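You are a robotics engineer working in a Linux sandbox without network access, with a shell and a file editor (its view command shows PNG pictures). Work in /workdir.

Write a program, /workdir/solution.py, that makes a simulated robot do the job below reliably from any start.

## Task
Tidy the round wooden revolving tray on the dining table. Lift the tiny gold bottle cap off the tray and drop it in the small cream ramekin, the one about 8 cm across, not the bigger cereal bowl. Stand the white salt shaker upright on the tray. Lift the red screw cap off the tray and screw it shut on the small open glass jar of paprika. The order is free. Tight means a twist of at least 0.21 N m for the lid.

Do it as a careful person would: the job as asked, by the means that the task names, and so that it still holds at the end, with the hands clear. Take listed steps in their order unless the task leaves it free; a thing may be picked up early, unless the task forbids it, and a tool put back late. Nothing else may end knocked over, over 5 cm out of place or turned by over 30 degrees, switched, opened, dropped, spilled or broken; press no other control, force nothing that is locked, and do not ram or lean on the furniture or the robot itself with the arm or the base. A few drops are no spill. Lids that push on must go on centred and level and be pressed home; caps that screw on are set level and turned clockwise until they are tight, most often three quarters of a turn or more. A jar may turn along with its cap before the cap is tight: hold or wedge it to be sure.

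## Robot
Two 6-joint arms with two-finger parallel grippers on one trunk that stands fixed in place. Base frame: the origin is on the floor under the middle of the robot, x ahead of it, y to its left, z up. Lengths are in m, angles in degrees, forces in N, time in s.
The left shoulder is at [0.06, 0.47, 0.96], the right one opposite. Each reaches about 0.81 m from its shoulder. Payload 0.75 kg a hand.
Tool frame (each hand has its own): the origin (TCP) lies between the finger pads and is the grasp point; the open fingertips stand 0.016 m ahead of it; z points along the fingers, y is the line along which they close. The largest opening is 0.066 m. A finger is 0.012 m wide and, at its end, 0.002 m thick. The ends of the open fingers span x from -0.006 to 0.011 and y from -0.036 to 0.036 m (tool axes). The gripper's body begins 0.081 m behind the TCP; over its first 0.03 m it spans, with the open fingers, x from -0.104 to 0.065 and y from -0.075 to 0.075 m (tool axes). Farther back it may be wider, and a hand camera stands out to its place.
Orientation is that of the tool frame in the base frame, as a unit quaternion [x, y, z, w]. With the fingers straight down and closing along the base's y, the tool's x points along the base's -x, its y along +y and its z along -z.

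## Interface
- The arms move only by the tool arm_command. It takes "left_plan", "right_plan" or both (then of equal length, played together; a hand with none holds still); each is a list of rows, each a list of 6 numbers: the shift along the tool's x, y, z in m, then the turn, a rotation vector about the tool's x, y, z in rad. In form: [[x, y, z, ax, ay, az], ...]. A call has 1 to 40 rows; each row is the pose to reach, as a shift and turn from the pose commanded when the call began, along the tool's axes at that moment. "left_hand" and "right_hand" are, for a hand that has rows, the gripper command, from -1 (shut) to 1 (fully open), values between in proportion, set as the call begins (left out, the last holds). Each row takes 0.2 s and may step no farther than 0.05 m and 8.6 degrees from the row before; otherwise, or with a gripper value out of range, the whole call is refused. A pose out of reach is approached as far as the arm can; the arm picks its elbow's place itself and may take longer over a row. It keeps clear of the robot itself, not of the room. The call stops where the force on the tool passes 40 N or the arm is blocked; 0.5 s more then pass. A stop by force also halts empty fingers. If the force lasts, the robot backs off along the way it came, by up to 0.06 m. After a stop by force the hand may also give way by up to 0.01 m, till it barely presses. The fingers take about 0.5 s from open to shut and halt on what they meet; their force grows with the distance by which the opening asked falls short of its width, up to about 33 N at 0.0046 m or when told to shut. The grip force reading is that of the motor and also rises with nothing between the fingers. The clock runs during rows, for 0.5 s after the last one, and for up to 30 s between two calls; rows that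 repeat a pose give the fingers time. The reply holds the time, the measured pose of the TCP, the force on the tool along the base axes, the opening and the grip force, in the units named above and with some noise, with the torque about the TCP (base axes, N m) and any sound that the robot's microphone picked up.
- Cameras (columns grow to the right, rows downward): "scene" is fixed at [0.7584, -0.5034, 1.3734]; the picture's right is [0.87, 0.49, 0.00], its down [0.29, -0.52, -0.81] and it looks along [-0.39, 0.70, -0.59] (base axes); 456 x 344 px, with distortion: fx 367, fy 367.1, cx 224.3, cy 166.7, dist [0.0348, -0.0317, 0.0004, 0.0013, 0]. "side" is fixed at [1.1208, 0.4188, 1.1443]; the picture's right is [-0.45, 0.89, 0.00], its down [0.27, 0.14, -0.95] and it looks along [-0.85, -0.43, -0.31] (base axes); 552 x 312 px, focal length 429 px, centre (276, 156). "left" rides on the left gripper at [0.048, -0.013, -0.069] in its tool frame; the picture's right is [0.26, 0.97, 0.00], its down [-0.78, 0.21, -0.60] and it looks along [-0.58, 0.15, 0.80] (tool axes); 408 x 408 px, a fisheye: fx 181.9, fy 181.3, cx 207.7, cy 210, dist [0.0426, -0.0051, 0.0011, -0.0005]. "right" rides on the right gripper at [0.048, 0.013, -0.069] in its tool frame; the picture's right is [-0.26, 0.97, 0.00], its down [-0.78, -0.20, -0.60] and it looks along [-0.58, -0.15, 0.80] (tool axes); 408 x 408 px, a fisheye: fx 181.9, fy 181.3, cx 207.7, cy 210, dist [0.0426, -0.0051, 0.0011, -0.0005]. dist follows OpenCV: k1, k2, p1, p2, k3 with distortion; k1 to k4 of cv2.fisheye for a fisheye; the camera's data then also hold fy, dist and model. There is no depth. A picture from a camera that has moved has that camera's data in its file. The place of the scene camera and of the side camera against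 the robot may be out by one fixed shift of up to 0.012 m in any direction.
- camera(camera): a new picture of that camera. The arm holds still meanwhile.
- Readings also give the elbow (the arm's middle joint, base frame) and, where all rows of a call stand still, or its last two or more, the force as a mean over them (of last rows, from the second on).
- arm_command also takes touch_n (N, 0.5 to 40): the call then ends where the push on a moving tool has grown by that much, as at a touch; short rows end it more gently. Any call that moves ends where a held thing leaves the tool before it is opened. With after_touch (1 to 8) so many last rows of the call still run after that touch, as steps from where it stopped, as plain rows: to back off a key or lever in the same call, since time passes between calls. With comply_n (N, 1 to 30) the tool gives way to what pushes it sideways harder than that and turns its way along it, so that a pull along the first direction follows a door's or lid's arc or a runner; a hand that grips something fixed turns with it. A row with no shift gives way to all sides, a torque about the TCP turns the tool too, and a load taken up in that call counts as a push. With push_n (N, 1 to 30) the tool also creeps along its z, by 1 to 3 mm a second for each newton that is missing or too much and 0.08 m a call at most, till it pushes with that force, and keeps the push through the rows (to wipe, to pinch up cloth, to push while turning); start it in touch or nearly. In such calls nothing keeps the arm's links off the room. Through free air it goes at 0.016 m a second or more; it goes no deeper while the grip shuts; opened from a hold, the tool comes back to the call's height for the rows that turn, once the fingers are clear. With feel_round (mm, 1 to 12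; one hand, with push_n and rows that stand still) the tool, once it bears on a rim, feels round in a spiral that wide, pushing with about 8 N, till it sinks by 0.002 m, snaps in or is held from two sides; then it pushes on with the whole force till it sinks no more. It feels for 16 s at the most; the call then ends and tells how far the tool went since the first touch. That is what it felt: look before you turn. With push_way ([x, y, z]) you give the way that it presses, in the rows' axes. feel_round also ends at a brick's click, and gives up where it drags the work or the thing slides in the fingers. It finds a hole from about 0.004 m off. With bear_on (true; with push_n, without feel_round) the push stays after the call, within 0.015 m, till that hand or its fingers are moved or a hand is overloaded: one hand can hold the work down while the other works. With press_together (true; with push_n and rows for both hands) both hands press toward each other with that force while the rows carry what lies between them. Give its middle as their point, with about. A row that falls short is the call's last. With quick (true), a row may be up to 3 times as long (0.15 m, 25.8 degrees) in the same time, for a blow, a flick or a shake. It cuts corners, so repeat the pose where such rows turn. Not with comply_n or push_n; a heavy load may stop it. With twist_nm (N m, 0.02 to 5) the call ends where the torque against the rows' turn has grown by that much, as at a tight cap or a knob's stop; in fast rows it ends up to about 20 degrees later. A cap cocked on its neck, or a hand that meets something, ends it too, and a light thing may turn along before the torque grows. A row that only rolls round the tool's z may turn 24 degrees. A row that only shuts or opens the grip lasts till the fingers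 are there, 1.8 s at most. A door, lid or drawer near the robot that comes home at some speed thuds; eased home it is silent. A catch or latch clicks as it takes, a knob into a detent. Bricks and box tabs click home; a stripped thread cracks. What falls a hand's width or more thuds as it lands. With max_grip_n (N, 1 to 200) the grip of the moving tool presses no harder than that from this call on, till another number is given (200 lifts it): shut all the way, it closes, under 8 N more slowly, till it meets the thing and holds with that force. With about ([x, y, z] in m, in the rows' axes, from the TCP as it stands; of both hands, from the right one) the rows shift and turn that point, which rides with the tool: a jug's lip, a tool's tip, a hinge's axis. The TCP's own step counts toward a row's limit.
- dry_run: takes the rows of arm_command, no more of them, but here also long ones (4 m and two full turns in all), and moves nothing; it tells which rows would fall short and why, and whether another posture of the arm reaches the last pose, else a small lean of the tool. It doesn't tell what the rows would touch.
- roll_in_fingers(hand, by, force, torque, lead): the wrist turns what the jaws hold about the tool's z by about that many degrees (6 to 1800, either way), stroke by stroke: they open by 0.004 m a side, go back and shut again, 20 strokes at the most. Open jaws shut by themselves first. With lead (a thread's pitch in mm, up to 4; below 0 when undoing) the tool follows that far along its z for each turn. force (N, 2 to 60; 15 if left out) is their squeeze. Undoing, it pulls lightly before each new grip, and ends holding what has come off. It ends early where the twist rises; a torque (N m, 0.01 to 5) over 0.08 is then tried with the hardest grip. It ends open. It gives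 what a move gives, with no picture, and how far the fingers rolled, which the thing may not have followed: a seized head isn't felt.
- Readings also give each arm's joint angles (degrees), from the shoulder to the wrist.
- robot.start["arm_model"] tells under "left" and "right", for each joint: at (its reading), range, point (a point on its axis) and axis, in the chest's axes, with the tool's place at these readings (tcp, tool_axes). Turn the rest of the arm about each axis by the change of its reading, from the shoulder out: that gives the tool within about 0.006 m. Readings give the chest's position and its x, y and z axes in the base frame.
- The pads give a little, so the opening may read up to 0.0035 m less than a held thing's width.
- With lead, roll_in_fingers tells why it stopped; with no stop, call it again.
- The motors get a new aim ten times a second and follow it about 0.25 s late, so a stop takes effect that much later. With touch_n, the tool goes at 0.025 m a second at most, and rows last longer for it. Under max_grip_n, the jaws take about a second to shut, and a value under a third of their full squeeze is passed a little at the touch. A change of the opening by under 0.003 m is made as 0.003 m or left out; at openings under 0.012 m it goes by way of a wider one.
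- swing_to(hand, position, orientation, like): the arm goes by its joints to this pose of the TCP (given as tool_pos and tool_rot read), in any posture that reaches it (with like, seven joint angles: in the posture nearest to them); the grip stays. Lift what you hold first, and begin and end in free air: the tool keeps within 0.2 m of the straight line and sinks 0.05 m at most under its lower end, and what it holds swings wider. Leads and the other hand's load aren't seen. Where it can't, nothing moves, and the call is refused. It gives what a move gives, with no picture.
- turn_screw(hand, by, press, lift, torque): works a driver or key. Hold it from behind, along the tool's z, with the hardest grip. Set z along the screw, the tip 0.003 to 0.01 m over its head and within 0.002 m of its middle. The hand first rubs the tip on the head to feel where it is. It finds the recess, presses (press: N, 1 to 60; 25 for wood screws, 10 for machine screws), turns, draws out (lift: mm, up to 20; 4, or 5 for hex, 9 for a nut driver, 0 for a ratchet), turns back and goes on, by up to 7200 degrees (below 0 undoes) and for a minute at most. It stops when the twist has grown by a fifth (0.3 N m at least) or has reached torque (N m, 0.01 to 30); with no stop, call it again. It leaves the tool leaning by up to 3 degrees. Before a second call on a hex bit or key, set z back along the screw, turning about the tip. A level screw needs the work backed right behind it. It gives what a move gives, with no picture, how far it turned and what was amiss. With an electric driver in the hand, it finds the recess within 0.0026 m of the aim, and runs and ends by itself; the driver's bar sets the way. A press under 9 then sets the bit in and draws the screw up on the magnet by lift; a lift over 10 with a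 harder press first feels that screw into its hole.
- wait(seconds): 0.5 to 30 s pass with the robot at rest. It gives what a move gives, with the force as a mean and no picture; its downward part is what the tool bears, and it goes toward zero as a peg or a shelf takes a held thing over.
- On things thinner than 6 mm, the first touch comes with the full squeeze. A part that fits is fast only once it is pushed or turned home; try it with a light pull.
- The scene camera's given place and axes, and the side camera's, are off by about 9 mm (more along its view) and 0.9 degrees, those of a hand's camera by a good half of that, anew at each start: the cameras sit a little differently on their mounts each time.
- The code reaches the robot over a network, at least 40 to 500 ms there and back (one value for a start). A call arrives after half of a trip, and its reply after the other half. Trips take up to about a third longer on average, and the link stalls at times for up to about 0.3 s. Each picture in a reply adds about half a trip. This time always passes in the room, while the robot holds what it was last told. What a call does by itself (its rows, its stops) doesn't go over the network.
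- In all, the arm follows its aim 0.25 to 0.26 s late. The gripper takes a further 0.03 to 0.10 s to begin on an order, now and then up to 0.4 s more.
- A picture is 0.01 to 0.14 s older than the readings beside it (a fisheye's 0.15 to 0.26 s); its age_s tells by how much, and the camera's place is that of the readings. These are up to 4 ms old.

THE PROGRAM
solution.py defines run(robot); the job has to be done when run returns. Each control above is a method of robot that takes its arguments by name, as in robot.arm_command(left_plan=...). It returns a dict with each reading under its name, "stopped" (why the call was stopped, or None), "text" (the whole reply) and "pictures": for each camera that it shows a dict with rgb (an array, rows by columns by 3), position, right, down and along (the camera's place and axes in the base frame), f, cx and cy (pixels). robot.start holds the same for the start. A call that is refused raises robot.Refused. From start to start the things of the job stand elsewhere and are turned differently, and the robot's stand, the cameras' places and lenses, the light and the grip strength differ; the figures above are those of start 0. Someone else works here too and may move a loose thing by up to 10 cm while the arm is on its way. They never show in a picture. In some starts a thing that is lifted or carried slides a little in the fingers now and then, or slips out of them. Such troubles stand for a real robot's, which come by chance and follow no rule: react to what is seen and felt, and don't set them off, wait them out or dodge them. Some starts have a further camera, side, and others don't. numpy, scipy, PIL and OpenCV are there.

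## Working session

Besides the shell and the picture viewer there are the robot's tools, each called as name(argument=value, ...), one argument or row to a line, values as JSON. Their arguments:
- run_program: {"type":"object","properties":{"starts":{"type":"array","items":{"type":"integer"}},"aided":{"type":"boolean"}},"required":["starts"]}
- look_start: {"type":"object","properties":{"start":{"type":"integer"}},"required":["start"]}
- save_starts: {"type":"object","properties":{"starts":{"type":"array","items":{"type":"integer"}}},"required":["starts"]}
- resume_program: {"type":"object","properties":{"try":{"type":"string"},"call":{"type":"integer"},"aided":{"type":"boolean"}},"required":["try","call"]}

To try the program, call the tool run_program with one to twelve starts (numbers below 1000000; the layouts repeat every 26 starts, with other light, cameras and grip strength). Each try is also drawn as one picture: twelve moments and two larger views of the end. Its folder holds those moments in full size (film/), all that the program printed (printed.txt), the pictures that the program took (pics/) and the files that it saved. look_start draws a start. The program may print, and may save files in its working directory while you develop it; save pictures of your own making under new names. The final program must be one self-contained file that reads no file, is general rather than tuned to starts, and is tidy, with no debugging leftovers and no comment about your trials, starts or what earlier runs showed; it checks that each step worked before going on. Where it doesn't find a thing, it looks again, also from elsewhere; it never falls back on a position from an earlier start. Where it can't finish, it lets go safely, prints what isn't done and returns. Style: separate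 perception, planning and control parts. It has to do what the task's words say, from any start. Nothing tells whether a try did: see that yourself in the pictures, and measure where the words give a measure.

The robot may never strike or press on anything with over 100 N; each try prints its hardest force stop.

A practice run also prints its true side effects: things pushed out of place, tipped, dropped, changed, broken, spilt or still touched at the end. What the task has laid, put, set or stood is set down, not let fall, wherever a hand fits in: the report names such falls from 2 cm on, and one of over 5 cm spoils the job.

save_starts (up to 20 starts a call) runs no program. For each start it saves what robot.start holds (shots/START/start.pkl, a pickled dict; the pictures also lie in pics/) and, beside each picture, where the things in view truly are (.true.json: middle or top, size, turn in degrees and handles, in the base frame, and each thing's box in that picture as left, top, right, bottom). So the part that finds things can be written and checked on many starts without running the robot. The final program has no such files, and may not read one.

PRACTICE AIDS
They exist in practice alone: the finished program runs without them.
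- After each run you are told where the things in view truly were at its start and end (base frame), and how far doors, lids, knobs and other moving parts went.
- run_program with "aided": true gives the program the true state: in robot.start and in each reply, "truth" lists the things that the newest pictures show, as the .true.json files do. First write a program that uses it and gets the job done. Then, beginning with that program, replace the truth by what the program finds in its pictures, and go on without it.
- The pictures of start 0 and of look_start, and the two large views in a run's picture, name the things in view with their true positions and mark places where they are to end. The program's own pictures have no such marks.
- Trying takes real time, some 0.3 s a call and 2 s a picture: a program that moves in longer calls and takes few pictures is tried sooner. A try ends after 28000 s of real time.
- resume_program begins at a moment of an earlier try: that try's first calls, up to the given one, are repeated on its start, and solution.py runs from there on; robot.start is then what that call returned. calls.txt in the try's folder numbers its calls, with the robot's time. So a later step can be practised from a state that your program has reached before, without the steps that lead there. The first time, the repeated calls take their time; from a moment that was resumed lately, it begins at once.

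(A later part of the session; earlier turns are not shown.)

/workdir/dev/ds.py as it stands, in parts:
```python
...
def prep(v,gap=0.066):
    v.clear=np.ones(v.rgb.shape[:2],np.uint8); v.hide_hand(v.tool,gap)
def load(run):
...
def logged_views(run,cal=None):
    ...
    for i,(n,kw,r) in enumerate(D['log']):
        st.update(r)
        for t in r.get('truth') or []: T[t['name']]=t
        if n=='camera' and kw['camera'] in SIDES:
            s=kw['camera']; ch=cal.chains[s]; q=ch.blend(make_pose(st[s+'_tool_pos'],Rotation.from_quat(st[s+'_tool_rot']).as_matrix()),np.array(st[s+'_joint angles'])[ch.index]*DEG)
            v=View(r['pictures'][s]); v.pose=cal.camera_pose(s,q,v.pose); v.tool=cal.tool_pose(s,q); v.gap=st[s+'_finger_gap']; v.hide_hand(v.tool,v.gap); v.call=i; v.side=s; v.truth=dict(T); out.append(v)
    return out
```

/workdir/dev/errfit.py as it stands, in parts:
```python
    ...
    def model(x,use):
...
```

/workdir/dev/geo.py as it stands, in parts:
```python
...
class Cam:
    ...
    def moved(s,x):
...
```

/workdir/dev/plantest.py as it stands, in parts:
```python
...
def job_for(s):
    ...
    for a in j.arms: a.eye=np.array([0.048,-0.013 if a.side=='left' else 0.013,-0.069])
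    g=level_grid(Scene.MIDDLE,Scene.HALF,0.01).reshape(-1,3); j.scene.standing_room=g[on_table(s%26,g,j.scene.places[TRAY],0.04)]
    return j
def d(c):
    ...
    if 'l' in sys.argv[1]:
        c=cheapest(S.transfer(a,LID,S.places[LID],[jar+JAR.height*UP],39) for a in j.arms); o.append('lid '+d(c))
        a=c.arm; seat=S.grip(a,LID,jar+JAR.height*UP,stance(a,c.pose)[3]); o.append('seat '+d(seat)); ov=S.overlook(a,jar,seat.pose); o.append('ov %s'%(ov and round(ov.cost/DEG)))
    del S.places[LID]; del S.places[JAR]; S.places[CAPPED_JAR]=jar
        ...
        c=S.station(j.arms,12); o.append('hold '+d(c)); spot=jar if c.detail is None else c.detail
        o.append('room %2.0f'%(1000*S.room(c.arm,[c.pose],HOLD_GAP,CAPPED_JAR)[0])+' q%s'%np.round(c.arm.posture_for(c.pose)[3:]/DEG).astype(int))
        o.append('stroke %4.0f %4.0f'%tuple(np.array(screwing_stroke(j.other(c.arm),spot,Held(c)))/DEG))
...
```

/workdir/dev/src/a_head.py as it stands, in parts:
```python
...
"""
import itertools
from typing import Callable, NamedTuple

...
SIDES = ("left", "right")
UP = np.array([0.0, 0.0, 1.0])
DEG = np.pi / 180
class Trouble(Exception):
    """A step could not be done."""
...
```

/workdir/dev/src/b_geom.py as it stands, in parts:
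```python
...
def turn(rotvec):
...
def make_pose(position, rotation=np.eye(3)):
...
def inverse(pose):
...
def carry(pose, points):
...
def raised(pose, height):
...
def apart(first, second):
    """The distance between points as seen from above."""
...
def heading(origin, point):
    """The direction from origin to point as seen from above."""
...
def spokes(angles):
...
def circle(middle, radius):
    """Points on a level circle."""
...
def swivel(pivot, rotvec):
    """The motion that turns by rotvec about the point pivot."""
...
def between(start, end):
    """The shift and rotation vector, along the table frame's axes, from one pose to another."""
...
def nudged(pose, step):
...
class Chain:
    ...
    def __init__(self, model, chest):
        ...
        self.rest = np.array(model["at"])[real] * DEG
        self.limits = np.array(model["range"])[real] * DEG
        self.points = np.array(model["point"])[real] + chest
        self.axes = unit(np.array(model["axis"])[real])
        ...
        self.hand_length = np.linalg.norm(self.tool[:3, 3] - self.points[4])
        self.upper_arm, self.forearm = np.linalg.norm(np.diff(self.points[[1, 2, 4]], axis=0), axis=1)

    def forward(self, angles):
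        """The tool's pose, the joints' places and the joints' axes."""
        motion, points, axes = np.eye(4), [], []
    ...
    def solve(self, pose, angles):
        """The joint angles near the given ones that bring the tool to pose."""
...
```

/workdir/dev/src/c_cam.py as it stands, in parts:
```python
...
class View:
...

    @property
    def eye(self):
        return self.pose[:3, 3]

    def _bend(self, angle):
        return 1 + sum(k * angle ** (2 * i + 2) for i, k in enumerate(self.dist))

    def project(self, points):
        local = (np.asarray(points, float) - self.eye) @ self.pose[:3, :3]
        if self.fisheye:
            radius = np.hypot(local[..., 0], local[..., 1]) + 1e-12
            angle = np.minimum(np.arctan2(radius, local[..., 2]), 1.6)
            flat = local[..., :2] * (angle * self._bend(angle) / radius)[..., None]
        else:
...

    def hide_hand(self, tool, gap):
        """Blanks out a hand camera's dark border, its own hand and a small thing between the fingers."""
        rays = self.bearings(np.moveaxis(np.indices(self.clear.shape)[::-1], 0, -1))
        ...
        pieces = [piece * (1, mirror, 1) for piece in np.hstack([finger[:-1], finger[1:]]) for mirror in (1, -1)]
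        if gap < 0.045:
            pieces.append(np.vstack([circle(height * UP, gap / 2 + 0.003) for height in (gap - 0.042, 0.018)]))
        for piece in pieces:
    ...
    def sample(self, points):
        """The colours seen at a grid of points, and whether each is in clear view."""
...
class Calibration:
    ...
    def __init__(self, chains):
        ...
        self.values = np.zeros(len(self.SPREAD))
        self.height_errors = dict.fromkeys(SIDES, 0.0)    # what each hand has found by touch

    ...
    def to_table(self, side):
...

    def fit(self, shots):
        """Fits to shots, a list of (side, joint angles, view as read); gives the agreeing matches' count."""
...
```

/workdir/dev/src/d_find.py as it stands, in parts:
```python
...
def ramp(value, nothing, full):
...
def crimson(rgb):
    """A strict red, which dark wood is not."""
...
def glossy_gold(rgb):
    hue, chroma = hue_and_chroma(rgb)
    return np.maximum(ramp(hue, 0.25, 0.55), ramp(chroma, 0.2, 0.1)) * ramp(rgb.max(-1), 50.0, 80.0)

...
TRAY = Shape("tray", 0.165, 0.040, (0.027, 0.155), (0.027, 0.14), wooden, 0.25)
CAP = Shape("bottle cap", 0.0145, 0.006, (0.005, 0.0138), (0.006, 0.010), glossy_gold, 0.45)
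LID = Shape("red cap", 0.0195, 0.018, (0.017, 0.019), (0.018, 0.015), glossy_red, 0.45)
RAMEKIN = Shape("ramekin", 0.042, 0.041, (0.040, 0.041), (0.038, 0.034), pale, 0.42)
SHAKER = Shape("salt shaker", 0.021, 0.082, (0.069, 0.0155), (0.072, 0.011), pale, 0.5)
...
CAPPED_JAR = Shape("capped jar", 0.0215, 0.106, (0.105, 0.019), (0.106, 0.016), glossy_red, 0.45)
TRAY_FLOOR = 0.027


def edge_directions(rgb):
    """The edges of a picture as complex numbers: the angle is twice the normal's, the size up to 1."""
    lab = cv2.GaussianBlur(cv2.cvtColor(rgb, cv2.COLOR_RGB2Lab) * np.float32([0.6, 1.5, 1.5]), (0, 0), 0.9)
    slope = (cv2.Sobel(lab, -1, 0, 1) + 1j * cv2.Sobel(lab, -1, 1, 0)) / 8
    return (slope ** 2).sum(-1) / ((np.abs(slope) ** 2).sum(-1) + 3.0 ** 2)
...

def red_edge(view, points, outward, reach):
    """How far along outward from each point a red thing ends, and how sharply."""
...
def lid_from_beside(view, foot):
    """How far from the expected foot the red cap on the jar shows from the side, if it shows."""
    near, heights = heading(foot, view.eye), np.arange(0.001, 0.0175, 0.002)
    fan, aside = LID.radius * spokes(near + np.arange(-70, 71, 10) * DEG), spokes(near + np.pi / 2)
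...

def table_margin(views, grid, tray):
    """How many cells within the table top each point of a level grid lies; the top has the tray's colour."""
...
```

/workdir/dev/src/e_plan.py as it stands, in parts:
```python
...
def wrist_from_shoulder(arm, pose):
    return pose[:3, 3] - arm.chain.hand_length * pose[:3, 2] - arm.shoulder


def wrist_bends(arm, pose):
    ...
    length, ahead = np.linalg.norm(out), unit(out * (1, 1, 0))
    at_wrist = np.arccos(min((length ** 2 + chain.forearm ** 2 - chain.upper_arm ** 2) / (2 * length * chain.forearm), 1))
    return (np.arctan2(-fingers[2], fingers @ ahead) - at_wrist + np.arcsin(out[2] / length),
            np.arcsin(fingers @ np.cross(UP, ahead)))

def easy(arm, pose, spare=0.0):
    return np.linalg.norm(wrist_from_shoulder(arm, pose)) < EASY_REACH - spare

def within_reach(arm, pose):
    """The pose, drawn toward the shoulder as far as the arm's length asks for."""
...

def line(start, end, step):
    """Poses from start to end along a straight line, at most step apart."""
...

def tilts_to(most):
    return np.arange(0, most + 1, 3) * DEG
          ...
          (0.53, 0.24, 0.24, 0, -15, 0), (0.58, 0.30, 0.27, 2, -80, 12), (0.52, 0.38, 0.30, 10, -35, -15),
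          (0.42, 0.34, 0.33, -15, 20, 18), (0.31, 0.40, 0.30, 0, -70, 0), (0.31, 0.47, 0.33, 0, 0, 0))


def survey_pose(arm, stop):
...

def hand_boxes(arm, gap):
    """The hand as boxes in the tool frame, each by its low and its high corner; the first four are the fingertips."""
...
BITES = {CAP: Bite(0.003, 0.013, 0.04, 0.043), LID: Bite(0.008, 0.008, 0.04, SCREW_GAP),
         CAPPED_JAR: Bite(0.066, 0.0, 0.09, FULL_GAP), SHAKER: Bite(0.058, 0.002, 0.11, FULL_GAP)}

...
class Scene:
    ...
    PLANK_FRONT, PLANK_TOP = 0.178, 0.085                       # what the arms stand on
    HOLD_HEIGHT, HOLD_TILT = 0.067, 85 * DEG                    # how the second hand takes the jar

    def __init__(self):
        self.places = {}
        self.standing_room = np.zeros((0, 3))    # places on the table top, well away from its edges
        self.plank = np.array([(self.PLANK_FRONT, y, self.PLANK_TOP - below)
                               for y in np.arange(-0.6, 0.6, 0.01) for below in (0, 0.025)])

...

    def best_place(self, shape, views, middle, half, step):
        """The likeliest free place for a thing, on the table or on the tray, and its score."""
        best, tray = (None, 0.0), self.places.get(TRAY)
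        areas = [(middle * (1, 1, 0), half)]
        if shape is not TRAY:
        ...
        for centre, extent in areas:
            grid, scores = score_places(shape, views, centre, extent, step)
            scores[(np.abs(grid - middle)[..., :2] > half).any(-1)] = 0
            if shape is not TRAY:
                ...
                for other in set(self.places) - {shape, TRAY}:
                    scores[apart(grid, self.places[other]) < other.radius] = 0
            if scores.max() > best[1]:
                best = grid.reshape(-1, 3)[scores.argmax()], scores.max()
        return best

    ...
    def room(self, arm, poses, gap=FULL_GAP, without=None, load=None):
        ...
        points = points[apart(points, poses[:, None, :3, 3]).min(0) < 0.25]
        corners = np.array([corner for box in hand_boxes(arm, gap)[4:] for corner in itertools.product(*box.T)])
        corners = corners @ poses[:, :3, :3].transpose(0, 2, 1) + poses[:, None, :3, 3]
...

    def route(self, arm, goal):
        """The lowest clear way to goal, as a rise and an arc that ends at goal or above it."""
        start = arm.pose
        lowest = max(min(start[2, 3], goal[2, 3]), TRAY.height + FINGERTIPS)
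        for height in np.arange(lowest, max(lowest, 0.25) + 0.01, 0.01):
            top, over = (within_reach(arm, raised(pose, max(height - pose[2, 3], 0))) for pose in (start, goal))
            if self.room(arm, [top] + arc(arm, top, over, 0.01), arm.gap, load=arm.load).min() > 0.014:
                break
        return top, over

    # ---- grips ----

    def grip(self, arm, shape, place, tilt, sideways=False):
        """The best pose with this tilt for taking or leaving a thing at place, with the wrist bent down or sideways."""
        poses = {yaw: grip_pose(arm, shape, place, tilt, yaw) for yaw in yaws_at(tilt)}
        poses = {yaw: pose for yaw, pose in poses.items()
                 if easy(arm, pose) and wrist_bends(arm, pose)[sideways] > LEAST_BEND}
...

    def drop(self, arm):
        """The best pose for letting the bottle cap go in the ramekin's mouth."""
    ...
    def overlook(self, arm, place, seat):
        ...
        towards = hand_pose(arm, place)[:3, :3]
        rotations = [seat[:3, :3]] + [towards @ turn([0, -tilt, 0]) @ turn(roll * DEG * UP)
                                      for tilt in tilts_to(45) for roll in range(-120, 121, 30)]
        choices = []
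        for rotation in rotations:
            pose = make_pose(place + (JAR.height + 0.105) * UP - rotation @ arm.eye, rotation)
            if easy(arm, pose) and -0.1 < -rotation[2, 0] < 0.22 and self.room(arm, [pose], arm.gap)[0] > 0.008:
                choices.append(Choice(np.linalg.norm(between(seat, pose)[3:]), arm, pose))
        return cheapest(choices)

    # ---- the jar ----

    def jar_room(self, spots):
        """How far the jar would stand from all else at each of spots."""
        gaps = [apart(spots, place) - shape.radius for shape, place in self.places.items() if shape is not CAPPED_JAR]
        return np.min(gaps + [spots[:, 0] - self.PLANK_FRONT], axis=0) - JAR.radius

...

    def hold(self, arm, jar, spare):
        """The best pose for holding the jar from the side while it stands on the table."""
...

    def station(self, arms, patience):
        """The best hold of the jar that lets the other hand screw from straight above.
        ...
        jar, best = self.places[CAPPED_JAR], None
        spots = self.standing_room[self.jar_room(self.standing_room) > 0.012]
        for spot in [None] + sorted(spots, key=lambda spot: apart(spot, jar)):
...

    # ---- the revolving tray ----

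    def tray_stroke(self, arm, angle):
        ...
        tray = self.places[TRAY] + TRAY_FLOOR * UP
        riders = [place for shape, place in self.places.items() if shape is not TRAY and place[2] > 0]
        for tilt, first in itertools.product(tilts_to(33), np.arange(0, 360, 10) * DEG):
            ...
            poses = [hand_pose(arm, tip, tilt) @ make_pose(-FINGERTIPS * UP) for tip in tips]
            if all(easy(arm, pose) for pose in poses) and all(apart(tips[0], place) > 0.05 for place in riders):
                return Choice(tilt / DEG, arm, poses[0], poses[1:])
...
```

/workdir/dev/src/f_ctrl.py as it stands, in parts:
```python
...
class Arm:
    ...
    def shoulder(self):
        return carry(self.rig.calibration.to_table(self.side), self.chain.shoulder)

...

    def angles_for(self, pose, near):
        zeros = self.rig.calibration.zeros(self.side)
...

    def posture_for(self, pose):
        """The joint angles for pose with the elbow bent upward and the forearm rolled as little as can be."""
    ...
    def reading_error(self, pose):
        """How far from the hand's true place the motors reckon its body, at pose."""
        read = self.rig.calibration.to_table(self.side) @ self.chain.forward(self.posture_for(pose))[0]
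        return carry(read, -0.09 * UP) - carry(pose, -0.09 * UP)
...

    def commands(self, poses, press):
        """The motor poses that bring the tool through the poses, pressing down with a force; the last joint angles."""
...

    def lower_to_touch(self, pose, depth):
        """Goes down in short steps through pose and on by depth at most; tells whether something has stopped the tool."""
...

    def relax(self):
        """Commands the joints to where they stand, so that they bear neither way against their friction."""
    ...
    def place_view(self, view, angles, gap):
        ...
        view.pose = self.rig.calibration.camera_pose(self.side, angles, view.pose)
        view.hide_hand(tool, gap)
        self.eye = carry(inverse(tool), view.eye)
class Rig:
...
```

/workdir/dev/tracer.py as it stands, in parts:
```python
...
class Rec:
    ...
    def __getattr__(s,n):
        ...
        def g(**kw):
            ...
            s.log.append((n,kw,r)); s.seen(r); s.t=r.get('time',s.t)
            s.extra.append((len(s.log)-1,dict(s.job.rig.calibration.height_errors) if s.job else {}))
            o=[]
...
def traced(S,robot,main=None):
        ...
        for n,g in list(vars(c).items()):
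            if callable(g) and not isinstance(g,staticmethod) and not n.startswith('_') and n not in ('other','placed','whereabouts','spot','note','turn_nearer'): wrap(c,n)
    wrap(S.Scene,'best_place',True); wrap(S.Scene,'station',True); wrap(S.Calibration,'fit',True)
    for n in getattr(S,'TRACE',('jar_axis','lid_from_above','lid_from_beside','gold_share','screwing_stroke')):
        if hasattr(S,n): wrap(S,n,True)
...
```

View /tmp/b.png

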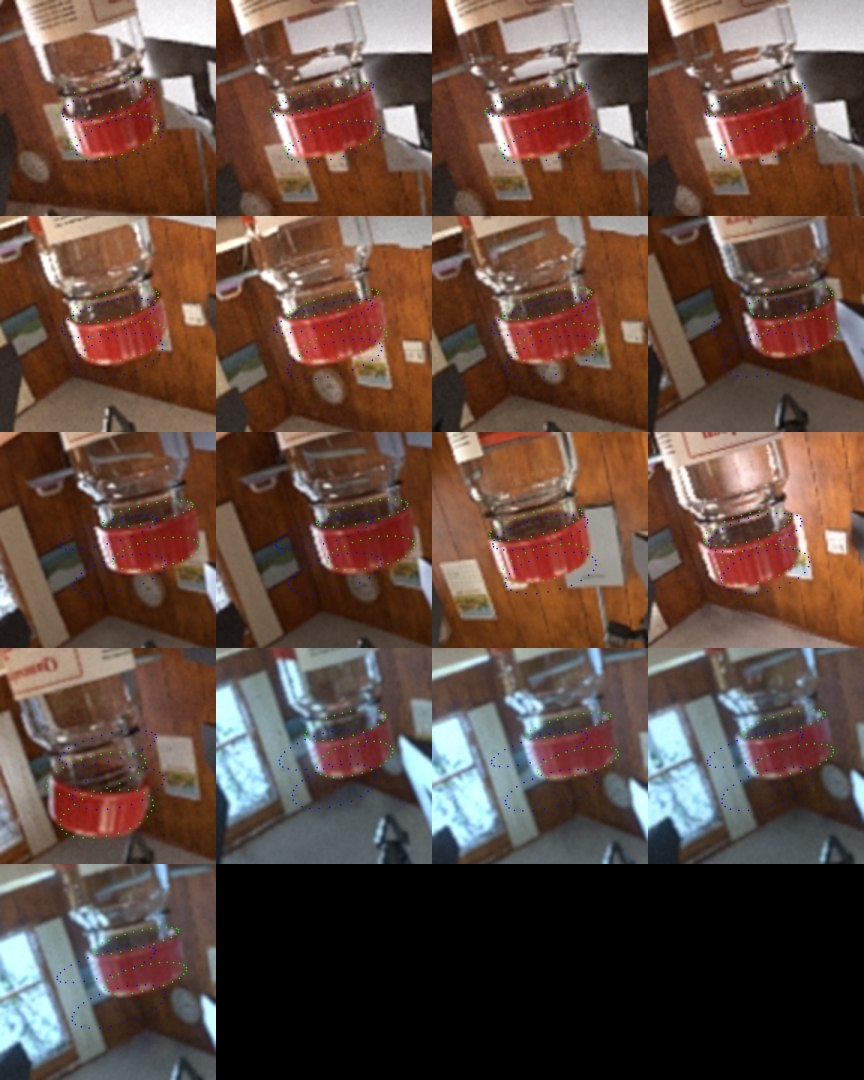

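```bash
cd /workdir/dev; cp -r src src_026; python3 - <<'E'
def sub(f,a,b,n=1):
    s=open(f).read(); assert s.count(a)==n,(f,a,s.count(a)); open(f,'w').write(s.replace(a,b))
def cut(f,a,b,new):
    s=open(f).read(); i=s.index(a); j=s.index(b,i) if b else len(s); open(f,'w').write(s[:i]+new+s[j:])
# ---------------- geometry
f='src/b_geom.py'
sub(f,"        self.limits = np.array(model[\"range\"])[real] * DEG\n","")
sub(f,'''        self.upper_arm, self.forearm = np.linalg.norm(np.diff(self.points[[1, 2, 4]], axis=0), axis=1)
''','''        self.upper_arm, self.forearm = np.linalg.norm(np.diff(self.points[[1, 2, 4]], axis=0), axis=1)
        slope = np.arctan2(*(self.points[2] - self.shoulder)[[2, 0]])
        self.least_slope = slope + self.rest[1] - model["range"][real[1]][1] * DEG    # of the upper arm
''')
# ---------------- cameras
f='src/c_cam.py'
sub(f,'''    def hide_hand(self, tool, gap):
        """Blanks out a hand camera's dark border, its own hand and a small thing between the fingers."""''','''    def hide_hand(self, tool, gap, loaded):
        """Blanks out a hand camera's dark border, its own hand and, if loaded, a small thing between the fingers."""''')
sub(f,'        if gap < 0.045:\n','        if loaded:\n')
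cut(f,'        self.height_errors = dict','    def fit(self, shots)','''        self.length_errors = dict.fromkeys(SIDES, 0.0)              # how much longer each hand has proved by touch
        self.level_errors = {side: np.zeros(3) for side in SIDES}   # how far off each is reckoned when it is held level

    def _of(self, side):
        return self.values[12 * SIDES.index(side):][:12]

    def zeros(self, side):
        return self._of(side)[:6]

    @property
    def table(self):
        """The table frame's origin in the base frame."""
        return (self.USUAL_TABLE_HEIGHT + self.values[-1]) * UP

    def felt(self, side, error):
        """Takes in that the fingertips, at a touch, were reckoned too high by error."""
        self.length_errors[side] = np.clip(self.length_errors[side] + error, -0.012, 0.012)

    def _shift(self, side, pose):
        return self.table + self.level_errors[side] * (1 - pose[2, 2] ** 2)

    def _hand_pose(self, side, angles):
        pose = self.chains[side].forward(angles + self.zeros(side))[0]
        return make_pose(-self._shift(side, pose)) @ pose

    def tool_pose(self, side, angles):
        return self._hand_pose(side, angles) @ make_pose(self.length_errors[side] * UP)

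    def chain_pose(self, side, pose):
        """Where the arm's chain ends, in the base frame, when the tool truly stands at pose."""
        return make_pose(self._shift(side, pose)) @ pose @ make_pose(-self.length_errors[side] * UP)

    def camera_pose(self, side, angles, read_pose):
        mount = inverse(self.chains[side].forward(angles)[0]) @ read_pose
        return self._hand_pose(side, angles) @ nudged(mount, self._of(side)[6:])

''')
# ---------------- finding
f='src/d_find.py'
sub(f,'''    return np.maximum(ramp(hue, 0.25, 0.55), ramp(chroma, 0.2, 0.1)) * ramp(rgb.max(-1), 50.0, 80.0)''','''    warm = np.maximum(ramp(hue, 0.25, 0.55), ramp(chroma, 0.2, 0.1)) * ramp(chroma, -0.2, -0.08)
    return warm * ramp(rgb.max(-1), 50.0, 80.0)''')
sub(f,'''TRAY_FLOOR = 0.027
''','''FROM_AFAR = {JAR: JAR._replace(edge=(0.058, 0.018), patch=(0.058, 0.012), convincing=0.45)}    # the paprika's top
TRAY_FLOOR = 0.027
''')
sub(f,'''def red_edge(view''','''def shows(shape, view, place):
    """Whether the thing's colour shows where its patch should be, from any side."""
    rgb, clear = view.sample(np.array([circle(place + shape.patch[0] * UP, 0.6 * shape.patch[1])]))
    return (shape.tint(rgb) * clear).sum() >= 0.3 * clear.sum()


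def pinpoint(shape, view, place):
    """The exact place of a flat cylinder, from its top edge and the near part of its foot."""
    around = spokes(np.arange(0, 360, 10) * DEG)
    near = around[around @ spokes(heading(place, view.eye)) > 0.3]
    outward = np.vstack([around, near])
    outline = shape.edge[1] * outward + np.outer(np.arange(len(outward)) < len(around), shape.height * UP)
    places = level_grid(place, (0.004, 0.004), 0.0004).reshape(-1, 3)
    inner, outer = (view.sample(places[:, None] + outline + way * outward)[0] for way in (-0.0007, 0.0007))
    return places[np.sqrt(np.linalg.norm(outer.astype(float) - inner, axis=-1)).sum(1).argmax()]


def red_edge(view''')
cut(f,'    near, heights = heading(foot','def table_margin','''    near, heights = heading(foot, view.eye), np.arange(0.0013, 0.017, 0.0019)
    fan, aside = LID.radius * spokes(near + np.arange(-63, 64, 9) * DEG), spokes(near + np.pi / 2)
    inside = np.vstack([fan + height * UP for height in heights])
    around = np.vstack([fan + height * UP for height in (-0.0027, -0.0007, 0.0185, 0.0205)]
                       + [np.outer(heights, UP) + reach * aside for reach in (-0.022, -0.02, 0.02, 0.022)])
    shift = np.zeros(3)
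    for step, count in ((0.0025, 12), (0.0005, 7)):
        shifts = shift + step * np.array(list(itertools.product(range(-count, count + 1), repeat=3)))
        within, without = (crimson(view.sample(foot + shifts[:, None] + points)[0]) for points in (inside, around))
        scores = within.mean(1) - without.mean(1) - 60 * (shifts ** 2).sum(1)
        shift = shifts[scores.argmax()]
    return shift if scores.max() > 0.35 else None


''')
# ---------------- control
f='src/f_ctrl.py'
sub(f,"        return carry(self.rig.calibration.to_table(self.side), self.chain.shoulder)","        return self.chain.shoulder - self.rig.calibration.table")
cut(f,'    def angles_for(self','    def posture_for','''    @property
    def least_slope(self):
        """How far the upper arm must rise from the shoulder, to stay off that joint's end."""
        return self.chain.least_slope - self.rig.calibration.zeros(self.side)[1] + 0.7 * DEG

    def chain_pose(self, pose):
        return self.rig.calibration.chain_pose(self.side, pose)

    def angles_for(self, pose, near):
        zeros = self.rig.calibration.zeros(self.side)
        return self.chain.solve(self.chain_pose(pose), near + zeros) - zeros

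''')
cut(f,'        read = self.rig.calibration.to_table','    def commands(','''        read = self.chain.forward(self.posture_for(pose))[0]
        return carry(read, -0.09 * UP) - self.rig.calibration.table - carry(pose, -0.09 * UP)

    def swing(self, pose):
        """Goes to pose joint by joint, which also leads out of a full stretch and through a straight wrist."""
        for angles in np.linspace(self.angles, self.posture_for(pose), 3)[1:]:
            aim, like = self.chain.forward(angles)[0], np.zeros(7)
            like[self.chain.index] = angles / DEG
            self.friction.head(angles - self.angles)
            self.rig.call("swing_to", {self: aim}, hand=self.side, position=aim[:3, 3].tolist(), like=like.tolist(),
                          orientation=Rotation.from_matrix(aim[:3, :3]).as_quat().tolist())
        self.friction.unsettle(0.3 * Friction.LAG)

''')
cut(f,'    def lower_to_touch(','    def relax(','''    def _sink(self, pose, depth, step):
        """Goes down in steps through pose and on by depth; yields how far the tool sinks with each."""
        heights = np.arange(self.pose[2, 3] - pose[2, 3], -depth - step, -step)[1:]
        commands = self.commands([raised(pose, height) for height in heights], 0.0)[0]
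        self.rig.play({self: commands[:-len(heights)]})
        for command in commands[-len(heights):-1]:
            height = self.pose[2, 3]
            self.rig.play({self: [command] * 2})
            yield height - self.pose[2, 3]

    def lower_to_touch(self, pose, depth):
        """Goes down through pose and on by depth at most; tells whether something has stopped the tool."""
        return any(sunk < 0.001 for sunk in self._sink(pose, depth, 0.003))

    def lower_to(self, pose):
        """Goes down the last few millimetres to pose without passing it by much."""
        steps = self._sink(pose, 0.003, 0.001)
        while self.pose[2, 3] > pose[2, 3] + 0.0005 and next(steps, None) is not None:
            pass

''')
sub(f,'view.hide_hand(tool, gap)','view.hide_hand(tool, gap, self.load is not None)')
# ---------------- planning
f='src/e_plan.py'
sub(f,'''    return pose[:3, 3] - arm.chain.hand_length * pose[:3, 2] - arm.shoulder
''','''    return carry(arm.chain_pose(pose), -arm.chain.hand_length * UP) - arm.chain.shoulder


def corner(opposite, first, second):
    """A triangle's angle between its first and second side."""
    return np.arccos(np.clip((first ** 2 + second ** 2 - opposite ** 2) / (2 * first * second), -1, 1))
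''')
sub(f,'''    at_wrist = np.arccos(min((length ** 2 + chain.forearm ** 2 - chain.upper_arm ** 2) / (2 * length * chain.forearm), 1))
''','''    at_wrist = corner(chain.upper_arm, length, chain.forearm)
''')
cut(f,'def easy(arm','def within_reach','''def spare_reach(arm, pose):
    """About how much farther out the arm could work, as far as its length and its shoulder go."""
    out = wrist_from_shoulder(arm, pose)
    length = np.linalg.norm(out)
    slope = np.arcsin(out[2] / length) + corner(arm.chain.forearm, length, arm.chain.upper_arm)
    return min(EASY_REACH - length, 0.21 * (slope - arm.least_slope))


def easy(arm, pose):
    return spare_reach(arm, pose) > 0


''')
sub(f,'''def line(start, end, step):''','''def vantage(arm, place, yaw):
    """A pose for looking down at place, with the hand tilted as far as the distance asks for."""
    far = ramp(apart(place, arm.shoulder), 0.55, 0.68)
    return within_reach(arm, hand_pose(arm, place * (1, 1, 0) + 0.2 * UP, far * 39 * DEG, (1 - 0.6 * far) * yaw))


def line(start, end, step):''')
sub(f,'''          (0.42, 0.34, 0.33, -15, 20, 18), (0.31, 0.40, 0.30, 0, -70, 0), (0.31, 0.47, 0.33, 0, 0, 0))
''','''          (0.42, 0.34, 0.33, -15, 20, 18), (0.31, 0.40, 0.30, 0, -70, 0), (0.31, 0.47, 0.33, 0, 0, 0))
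SURVEY_ALONE = ((0.46, 0.08, 0.22, 30, 5, 0), (0.34, 0.05, 0.22, 10, 40, 0))    # in the middle, one hand at a time
''')
sub(f,'''         CAPPED_JAR: Bite(0.066, 0.0, 0.09, FULL_GAP), SHAKER: Bite(0.058, 0.002, 0.11, FULL_GAP)}''','''         CAPPED_JAR: Bite(0.066, 0.0, 0.09, FULL_GAP), SHAKER: Bite(0.058, 0.002, 0.11, FULL_GAP)}''')
sub(f,"    HOLD_HEIGHT, HOLD_TILT = 0.067, 85 * DEG                    # how the second hand takes the jar\n","    HOLD_HEIGHT = 0.067                                         # where the second hand takes the jar\n")
sub(f,'''        self.standing_room = np.zeros((0, 3))    # places on the table top, well away from its edges
''','''        self.standing_room = np.zeros((0, 3))    # places on the table top, well away from its edges
        self.ruled_out = []                      # where a thing that is being looked for has proved not to be
''')
sub(f,'''    def best_place(self, shape, views, middle, half, step):
        """The likeliest free place for a thing, on the table or on the tray, and its score."""''','''    def best_place(self, shape, views, middle, half, step):
        """The likeliest free place for a thing, on the table or on the tray, and its score."""''')
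sub(f,'''            grid, scores = score_places(shape, views, centre, extent, step)
''','''            grid, scores = score_places(shape if len(views) == 1 else from_afar(shape), views, centre, extent, step)
''')
sub(f,'''                    scores[apart(grid, self.places[other]) < other.radius] = 0
''','''                    scores[apart(grid, self.places[other]) < other.radius] = 0
            for place in self.ruled_out if len(views) > 1 else ():
                scores[apart(grid, place) < 0.04] = 0
''')
sub('src/d_find.py','''FROM_AFAR = {JAR: JAR._replace(edge=(0.058, 0.018), patch=(0.058, 0.012), convincing=0.45)}    # the paprika's top
TRAY_FLOOR = 0.027
''','''TRAY_FLOOR = 0.027


def from_afar(shape):
    """How a thing is known from a distance: the glass jar by the top of its paprika."""
    return JAR._replace(edge=(0.058, 0.018), patch=(0.058, 0.012), convincing=0.45) if shape is JAR else shape
''')
sub(f,"for box in hand_boxes(arm, gap)[4:] for corner in itertools.product(*box.T)])","for box in hand_boxes(arm, gap)[4:] for point in itertools.product(*box.T)])")
sub(f,"corners = np.array([corner for box","corners = np.array([point for box")
cut(f,'    def route(self','    # ---- grips','''    def route(self, arm, goal):
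        """A clear way toward goal, from above the hand to above or below goal; a load is kept low."""
        start, poses = arm.pose, [arm.pose] + arc(arm, arm.pose, goal, 0.01)
        if arm.load:
            poses = [raised(pose, min(start[2, 3], goal[2, 3]) - pose[2, 3]) for pose in poses]
        lifted = lambda k, height: within_reach(arm, raised(poses[k], height - poses[k][2, 3]))
        heights, blocked = np.array([pose[2, 3] for pose in poses]), np.arange(len(poses))
        while len(blocked):
            room = self.room(arm, [lifted(k, heights[k]) for k in blocked], arm.gap, load=arm.load)
            blocked = blocked[(room < 0.014) & (heights[blocked] < 0.25)]
            heights[blocked] += 0.005
        places = np.array([pose[:3, 3] for pose in poses])
        heights = (heights - np.maximum(apart(places[:, None], places) - 0.015, 0)).max(1)
        return [lifted(k, height) for k, height in enumerate(heights)]

''')
sub(f,'''    def drop(self, arm):''','''    def handover_spots(self, arms, shape):
        """Free places for a thing on the tray and the table, those that both hands reach best first."""
        tray = self.places[TRAY]
        floor = level_grid(tray + TRAY_FLOOR * UP, (0.12, 0.12), 0.02).reshape(-1, 3)
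        table = self.standing_room[::5]
        spots = np.vstack([floor[apart(floor, tray) < 0.125], table[apart(table, tray) > TRAY.radius + 0.05]])
        gaps = [apart(spots, place) - other.radius for other, place in self.places.items() if other not in (TRAY, shape)]
        spots = spots[np.min(gaps + [spots[:, 0] - self.PLANK_FRONT - 0.04], axis=0) > 0.06]
        return spots[np.argsort(np.max([apart(spots, arm.shoulder) for arm in arms], axis=0))]

    def drop(self, arm):''')
cut(f,'        rotations = [seat[:3, :3]]','    # ---- the jar','''        rotations = [seat[:3, :3]] + [towards @ turn([0, -tilt, 0]) @ turn(roll * DEG * UP)
                                      for tilt in tilts_to(45) for roll in range(-120, 121, 10)]
        for rotation in sorted(rotations, key=lambda rotation: -np.trace(seat[:3, :3].T @ rotation)):
            pose = make_pose(place + (JAR.height + 0.105) * UP - rotation @ arm.eye, rotation)
            if -0.1 < -rotation[2, 0] < 0.22 and easy(arm, pose) and self.room(arm, [pose], SCREW_GAP)[0] > 0.008:
                return pose
        return None

    def lid_transfer(self, arm, place, most_tilt):
        """The best grip on the red cap at place from which the arm can sight the jar and set the cap on it."""
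        jar = self.places[JAR] + 0.006 * spokes(heading(arm.shoulder, self.places[JAR]))
        choice = self.transfer(arm, LID, place, [jar + JAR.height * UP], most_tilt)
        return choice if choice and self.overlook(arm, jar, choice.pose) is not None else None

''')
cut(f,'    def hold(self, arm','    def station(','''    def hold(self, arm, jar):
        """The best pose for holding the jar from the side while it stands on the table; a level, deep hold is best."""
        poses, costs = [], []
        for tilt, yaw, short in itertools.product((85, 82, 79), range(-50, 51, 5), (0, 0.004)):
            pose = hand_pose(arm, jar + self.HOLD_HEIGHT * UP, tilt * DEG, yaw * DEG) @ make_pose(-short * UP)
            if easy(arm, pose):
                poses.append(pose)
                costs.append(2.5 * (85 - tilt) + 0.1 * abs(yaw) + 2000 * short
                             + 1000 * max(0.012 - spare_reach(arm, pose), 0))
        if not poses:
            return None
        rooms = [self.room(arm, [backed(arm, pose, distance) for pose in poses], HOLD_GAP, CAPPED_JAR)
                 for distance in (0.0, 0.03)]
        rooms.append(hand_room(arm, poses, HOLD_GAP, self.plank - arm.reading_error(poses[np.argmin(costs)])))
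        costs += tight_spot(np.min(rooms, axis=0))
        return Choice(costs.min(), arm, poses[costs.argmin()]) if np.isfinite(costs.min()) else None

''')
cut(f,'        spots = self.standing_room[self.jar_room','    # ---- the revolving','''        spots = self.standing_room[self.jar_room(self.standing_room) > 0.011]
        for spot in [None] + sorted(spots, key=lambda spot: apart(spot, jar)):
            place, spare, cost = (jar, 0.0, 0.0) if spot is None else (spot, 0.004, patience + 100 * apart(spot, jar))
            if best and cost > best.cost:
                break
            for arm, holder in itertools.permutations(arms):
                hold = spare_reach(arm, raised(screwing_pose(arm, place, 0), 0.01)) > spare and self.hold(holder, place)
                if hold and not (best and cost + hold.cost > best.cost):
                    if spot is None or any(self.shift(mover, jar, spot) for mover in arms):
                        best = hold._replace(cost=cost + hold.cost, detail=spot)
        return best

''')
sub(f,"        riders = [place for shape, place in self.places.items() if shape is not TRAY and place[2] > 0]","        riders = [(place, 0.035 + max(shape.radius, shape.height / 2)) for shape, place in self.places.items() if place[2]]")
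sub(f,"all(apart(tips[0], place) > 0.05 for place in riders)","all(apart(tips[0], place) > berth for place, berth in riders)")
E
cat > src/g_job.py <<'E'
# ======================================================================================
# The job
# ======================================================================================

class Handler:
    """Finding, taking and leaving things, each with its check."""

    def __init__(self, robot):
        self.rig, self.scene = Rig(robot), Scene()
        self.arms = list(self.rig.arms.values())
        self.misses = Counter()    # how often the fingers have missed each thing
        self.tray_turn = 0.0

    # ---- moving ----

    def other(self, arm):
        return next(other for other in self.arms if other is not arm)

    def travel(self, arm, goal):
        """Takes the hand to goal, over whatever stands in the way."""
        way = self.scene.route(arm, goal)
        if way[0][2, 3] > arm.pose[2, 3] + 0.003:
            arm.go(way[0])
        arm.follow(thinned(way, 0.02 if arm.load else 0.04))
        if abs(way[-1][2, 3] - goal[2, 3]) > 0.003:
            arm.go(goal)
        arm.check_load()

    def park(self, arm):
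        home = survey_pose(arm, SURVEY[-1])
        if wrist_bends(arm, arm.pose)[0] < LEAST_BEND / 2 or arm.angles[4] < 0:
            arm.go(within_reach(arm, raised(arm.pose, max(0.22 - arm.pose[2, 3], 0))))
            arm.swing(home)
        elif np.linalg.norm(between(arm.pose, home)[:3]) > 0.05:
            self.travel(arm, home)

    # ---- looking ----

    def survey_shots(self):
        """Moves the hands over the table; gives their pictures with the joint angles, as read."""
        stops = [(self.arms, stop) for stop in SURVEY]
        stops += [([arm], stop) for arm in self.arms for stop in SURVEY_ALONE + SURVEY[-1:]]
        shots = []
        for arms, stop in stops:
            self.rig.move({arm: arc(arm, arm.pose, survey_pose(arm, stop)) for arm in arms})
            if len(arms) > 1 or stop in SURVEY_ALONE:
                shots += [(arm.side, arm.angles, self.rig.picture(arm.side)) for arm in arms]
        return shots

    def placed(self, shots):
        for side, angles, view in shots:
            self.rig.arms[side].place_view(view, angles, self.rig.arms[side].gap)
        return [view for _, _, view in shots]

    def note(self, shape, views, middle=Scene.MIDDLE, half=Scene.HALF):
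        """Notes where many pictures show a thing; tells whether they do."""
        place, score = self.scene.best_place(shape, views, middle, half, 0.002)
        if score > 0.4 * from_afar(shape).convincing:
            self.scene.places[shape] = place
        return shape in self.scene.places

    def survey(self):
        """Calibrates the arms and cameras, and notes where everything stands."""
        for arm in self.arms:
            if arm.angles[2] < 30 * DEG:
                arm.swing(survey_pose(arm, SURVEY[0]))
        shots = self.survey_shots()
        if self.rig.calibration.fit(shots) < 300:
            raise Trouble("the hand cameras show too little to calibrate by")
        views = self.placed(shots)
        if not self.note(TRAY, views):
            raise Trouble("the tray is not to be seen")
        for shape in (LID, CAP):
            self.note(shape, views, self.scene.places[TRAY], (TRAY.edge[1],) * 2)
        for shape in (RAMEKIN, SHAKER, JAR):
            self.note(shape, views)
        grid = level_grid(Scene.MIDDLE, Scene.HALF, 0.005)
        inside = 0.005 * table_margin(views, grid, self.scene.places[TRAY]) > JAR.radius + 0.013
        self.scene.standing_room = grid[::2, ::2][inside[::2, ::2]]

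    def spot(self, shape, view, reach=0.125):
        """Notes where one picture shows a thing, near where it was last seen; gives that place or None."""
        expected = self.scene.places[shape]
        place, score = self.scene.best_place(shape, [view], expected, (reach, reach), 0.001)
        if place is None or score < shape.convincing * (0.6 if apart(place, expected) < 0.012 else 1):
            return None
        self.scene.places[shape], self.scene.ruled_out = place, []
        return place

    def look_round(self, shape):
        """Looks for a thing from several sides above where it was last seen; tells whether it is there."""
        place = self.scene.places[shape]
        arm = min(self.arms, key=lambda arm: (arm.load is None, apart(arm.shoulder, place)))
        self.park(self.other(arm))
        for yaw in (0, 70, -70):
            self.travel(arm, vantage(arm, place, yaw * DEG))
            if self.spot(shape, arm.look(), 0.16) is not None:
                return True
        return False

    def search(self, shape):
        """Finds a thing that is not where it was, first near by, then all over the table."""
        if shape in self.scene.places and self.look_round(shape):
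            return
        self.scene.places.pop(shape, None)
        if any(arm.load for arm in self.arms):
            raise Trouble(f"the {shape.name} is not where it was")
        for arm in self.arms:
            self.park(arm)
        views = self.placed(self.survey_shots())
        self.scene.ruled_out = []
        while len(self.scene.ruled_out) < 4 and self.note(shape, views):
            if self.look_round(shape):
                return
            self.scene.ruled_out.append(self.scene.places.pop(shape))
        raise Trouble(f"the {shape.name} is not to be seen")

    def whereabouts(self, shape):
        if shape not in self.scene.places:
            self.search(shape)
        return self.scene.places[shape]

    def stands(self, shape, place, within):
        """Whether a thing is seen standing at place."""
        return self.look_round(shape) and apart(self.scene.places[shape], place) < within

    # ---- taking ----

    def approach(self, shape, plan):
        """Brings an open hand close to a thing, looking anew on the way; gives the choice that plan makes for it."""
        close = BITES[shape].look
        height = far = max(close, 0.09)
        for _ in range(6):
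            expected = self.whereabouts(shape)
            choice = plan(expected)
            if not choice:
                raise Trouble(f"no hand gets at the {shape.name}")
            self.park(self.other(choice.arm))
            self.travel(choice.arm, lookout(choice.arm, choice.pose, height))
            place = self.spot(shape, choice.arm.look())
            if place is None:
                self.search(shape)
            elif height == close and np.linalg.norm(place - expected) < 0.006:
                return choice._replace(pose=make_pose(place - expected) @ choice.pose)
            height = close if place is not None and apart(place, expected) < 0.02 else far
        raise Trouble(f"the {shape.name} is not found twice in one place")

    def straddle_flat(self, arm, shape, pose):
        """Sets the fingertips either side of a flat thing, just clear of the ground, which they first feel for."""
        expected = self.scene.places[shape]
        arm.grip(BITES[shape].gap)
        arm.creep(raised(pose, height) for height in (0.018, 0.011))
        if not arm.lower_to_touch(pose, 0.016):
            raise Trouble(f"the fingertips met nothing beside the {shape.name}")
        error = lowest_tip(arm.pose) - expected[2]
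        arm.go(raised(arm.pose, 0.016))
        view = arm.look()
        if error > 0.01 or self.spot(shape, view, 0.007) is None:
            self.withdraw(arm, BITES[shape].gap)
            raise Trouble(f"the {shape.name} is no longer between the fingers")
        self.rig.calibration.felt(arm.side, error)
        place = self.scene.places[shape] = pinpoint(shape, view, self.scene.places[shape])
        pose = make_pose(place - expected + (place[2] + 0.0013 - lowest_tip(pose)) * UP) @ pose
        arm.creep(raised(pose, height) for height in (0.009, 0.004))
        arm.lower_to(pose)

    def straddle_tall(self, arm, shape, pose):
        """Brings the fingers either side of a tall thing, as long as it is seen to stay there."""
        for distance in (0.06, 0.04, 0.02):
            arm.go(backed(arm, pose, distance))
            if not shows(shape, arm.look(), self.scene.places[shape]):
                self.withdraw(arm)
                raise Trouble(f"the {shape.name} is no longer before the fingers")
        arm.creep(backed(arm, pose, distance) for distance in (0.008, 0.0))

    def pick(self, shape, plan):
        """Grips a thing in the way that plan chooses for its place; gives that choice."""
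        choice = self.approach(shape, plan)
        arm, pose = choice.arm, choice.pose
        (self.straddle_flat if shape.height < 0.02 else self.straddle_tall)(arm, shape, pose)
        arm.grip(0)
        if not arm.holds(shape):
            self.misses[shape] += 1
            self.withdraw(arm, BITES[shape].gap)
            raise Trouble(f"the fingers missed the {shape.name}")
        place = self.scene.places.pop(shape)
        arm.load = Load(shape, place, stance(arm, pose)[3], wrist_bends(arm, pose),
                        arm.pose[2, 3] - place[2], inverse(arm.pose) @ make_pose(place))
        return choice

    def fetch(self, shape, plan, most_tilt):
        """Grips a thing by plan(arm, place, most_tilt); if no hand can, the thing is first brought nearer."""
        def direct(place):
            return cheapest(plan(arm, place, most_tilt) for arm in self.arms)

        def handover(place):
            return cheapest(self.scene.transfer(arm, shape, place, spots, most_tilt) for arm in self.arms)

        if self.misses[shape] > 1 and self.tray_angle(self.whereabouts(shape)):
            self.turn_tray(self.tray_angle(self.scene.places[shape]))
        for _ in range(3):
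            place = self.whereabouts(shape)
            if direct(place):
                break
            spots = list(itertools.islice(filter(direct, self.scene.handover_spots(self.arms, shape)[:30]), 0, 12, 4))
            if handover(place):
                choice = self.pick(shape, handover)
                self.set_down(choice.arm, choice.detail)
            elif self.tray_angle(place):
                self.turn_tray(self.tray_angle(place))
        return self.pick(shape, direct)

    # ---- leaving ----

    def withdraw(self, arm, gap=FULL_GAP):
        """Opens the hand and draws it back."""
        arm.grip(gap)
        arm.load = None
        arm.go(backed(arm, arm.pose, 0.06))
        if gap < FULL_GAP:
            arm.grip(FULL_GAP)

    def land(self, arm, pose):
        """Lowers the held thing through pose until it stands, and lets go of it."""
        shape = arm.load.shape
        if not arm.lower_to_touch(pose, 0.02):
            raise Trouble(f"the {shape.name} met nothing to stand on")
        place = carry(arm.pose, arm.load.foot[:3, 3])
        self.scene.places[shape] = np.r_[place[:2], self.scene.ground(place)]
        arm.relax()
        self.withdraw(arm, BITES[shape].gap)

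    def set_down(self, arm, place):
        """Carries the held thing to place and stands it there."""
        choice = self.scene.leave(arm, place)
        if not choice:
            raise Trouble(f"there is no room to set the {arm.load.shape.name} down")
        pose = raised(choice.pose, place[2] + arm.load.hang - choice.pose[2, 3])
        self.travel(arm, raised(pose, 0.022))
        arm.go(raised(pose, 0.015))
        self.land(arm, pose)

    def let_go(self):
        """Frees both hands safely, the higher one first; what one still holds is set down."""
        for arm in sorted(self.arms, key=lambda arm: -arm.pose[2, 3]):
            load = arm.load
            if load and arm.holds(load.shape):
                if load.shape is CAPPED_JAR:
                    self.land(arm, raised(arm.pose, -0.004))
                else:
                    self.set_down(arm, load.origin)
            elif load or arm.gap < FULL_GAP - 0.003:
                if load:
                    self.scene.places[load.shape] = arm.pose[:3, 3] * (1, 1, 0)
                arm.relax()
                self.withdraw(arm, FULL_GAP if load else HOLD_GAP)
        for arm in sorted(self.arms, key=lambda arm: -arm.pose[2, 3]):
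            self.park(arm)

    # ---- the revolving tray ----

    def tray_angle(self, place):
        """How far to turn the tray to bring place nearer to a shoulder; 0 if that is of no use."""
        tray = self.scene.places[TRAY]
        shoulder = min((arm.shoulder for arm in self.arms), key=lambda shoulder: apart(shoulder, tray))
        angle = wrap(heading(tray, shoulder) - heading(tray, place))
        useful = place[2] > 0 and apart(place, tray) > 0.02 and abs(angle) > 25 * DEG and apart(place, shoulder) > 0.57
        return np.clip(angle, -90 * DEG, 90 * DEG) if useful else 0.0

    def turn_tray(self, angle):
        """Takes the tray round anticlockwise with a light press of the shut fingertips."""
        choice = cheapest(self.scene.tray_stroke(arm, angle) for arm in self.arms)
        if not choice:
            raise Trouble("no hand can turn the tray")
        arm, tray = choice.arm, self.scene.places[TRAY]
        self.park(self.other(arm))
        self.travel(arm, raised(choice.pose, 0.04))
        arm.grip(0.004)
        arm.go(raised(choice.pose, 0.012))
        if not arm.lower_to_touch(choice.pose, 0.014):
            raise Trouble("the fingertips did not meet the tray")
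        poses = [raised(pose, arm.pose[2, 3] - choice.pose[2, 3]) for pose in choice.detail]
        arm.work([arm.pose], press=4)
        arm.work(poses, press=4)
        arm.go(raised(arm.pose, 0.04))
        arm.grip(FULL_GAP)
        self.tray_turn += angle
        for shape, place in self.scene.places.items():
            if place[2] > 0:
                self.scene.places[shape] = carry(swivel(tray, angle * UP), place)

    def turn_tray_back(self):
        while abs(wrap(self.tray_turn)) > 5 * DEG:
            self.turn_tray(np.clip(-wrap(self.tray_turn), -90 * DEG, 90 * DEG))


class Job(Handler):
    """The three steps of the job."""

    # Where to aim, relative to the jar's mouth as seen, each time the red cap has landed on the rim.
    PECKS = np.vstack([np.zeros((2, 3)), 0.0013 * spokes(np.array([0, 180, 60, 240, 120, 300]) * DEG), np.zeros(3),
                       0.0024 * spokes(np.array([30, 210, 90, 270, 150, 330]) * DEG), np.zeros(3)])
    SEATED_LID = 0.0895         # the height of the red cap's foot over the neck, before it is turned
    THREAD_LEAD = 0.0046 / (2 * np.pi)
    LEAST_TURN = 150 * DEG      # a red cap that stops sooner is cocked
    SNUG, TIGHT = 0.2, 0.38     # twists in N m, read at the wrist

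    def __init__(self, robot):
        super().__init__(robot)
        self.jar_home = None
        self.lid_origin = None
        self.lid_turn = 0.0
        self.lid_seated = self.lid_tight = self.cap_lifted = False

    # ---- the red cap ----

    def close_jar(self):
        if self.lid_seated and CAPPED_JAR not in self.scene.places:
            self.lid_seated = self.lid_tight
            self.search(CAPPED_JAR)
            self.lid_seated = True
        if not self.lid_seated:
            self.seat_lid()
        if not self.lid_tight:
            holder = self.hold_jar()
            self.screw(self.other(holder), holder)
            self.let_go()

    def restore_jar(self):
        """Puts the jar back if it had to be moved."""
        if self.lid_seated:
            if apart(self.whereabouts(CAPPED_JAR), self.jar_home) > 0.015:
                self.shift_jar(self.jar_home)
            if not self.stands(CAPPED_JAR, self.jar_home, 0.03):
                self.search(CAPPED_JAR)
                raise Trouble("the jar does not stand in its place")

    def seat_lid(self):
        """Fetches the red cap and sets it level over the jar's neck."""
        self.whereabouts(JAR)
        arm = self.fetch(LID, self.scene.lid_transfer, 39).arm
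        self.lid_origin, shallowest = arm.load.origin, 0.0
        for offset in self.PECKS:
            jar, seat = self.aim_at_mouth(arm)
            seat = make_pose(offset) @ seat
            self.travel(arm, raised(seat, 0.022))
            arm.creep(raised(seat, height) for height in (0.016, 0.011, 0.006))
            arm.lower_to_touch(seat, 0.019)
            depth = seat[2, 3] - arm.pose[2, 3]
            if depth > min(0.0065, shallowest + 0.0095):
                self.scene.places[CAPPED_JAR] = self.scene.places.pop(JAR)
                self.jar_home = jar if self.jar_home is None else self.jar_home
                self.lid_turn, self.lid_seated = 0.0, True
                arm.relax()
                self.withdraw(arm)
                return
            shallowest = min(shallowest, depth)
            arm.go(raised(seat, 0.02))
        raise Trouble("the red cap does not go over the jar's neck")

    def aim_at_mouth(self, arm):
        """Measures the jar and the held red cap in one picture; gives the jar's place and the pose with rim on rim."""
        for _ in range(6):
            expected = self.scene.places[JAR]
            seat = self.scene.leave(arm, expected + JAR.height * UP)
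            overlook = self.scene.overlook(arm, expected, seat.pose) if seat else None
            if overlook is None:
                raise Trouble("the hand with the red cap does not get at the jar")
            self.travel(arm, overlook)
            arm.settle(overlook, 0.002, tries=1)
            view = arm.look()
            if self.spot(JAR, view) is None:
                self.search(JAR)
                continue
            jar = jar_axis(view, self.scene.places[JAR])
            if jar is None or apart(jar, view.eye) > 0.004:
                continue
            lid = lid_from_above(view, arm.pose @ arm.load.foot)
            if lid is None:
                raise Trouble("the red cap has shifted in the fingers")
            self.scene.places[JAR] = jar
            shift = jar - carry(seat.pose @ inverse(arm.pose), lid[:3, 3])
            shift[2] = JAR.height + arm.load.hang - seat.pose[2, 3]
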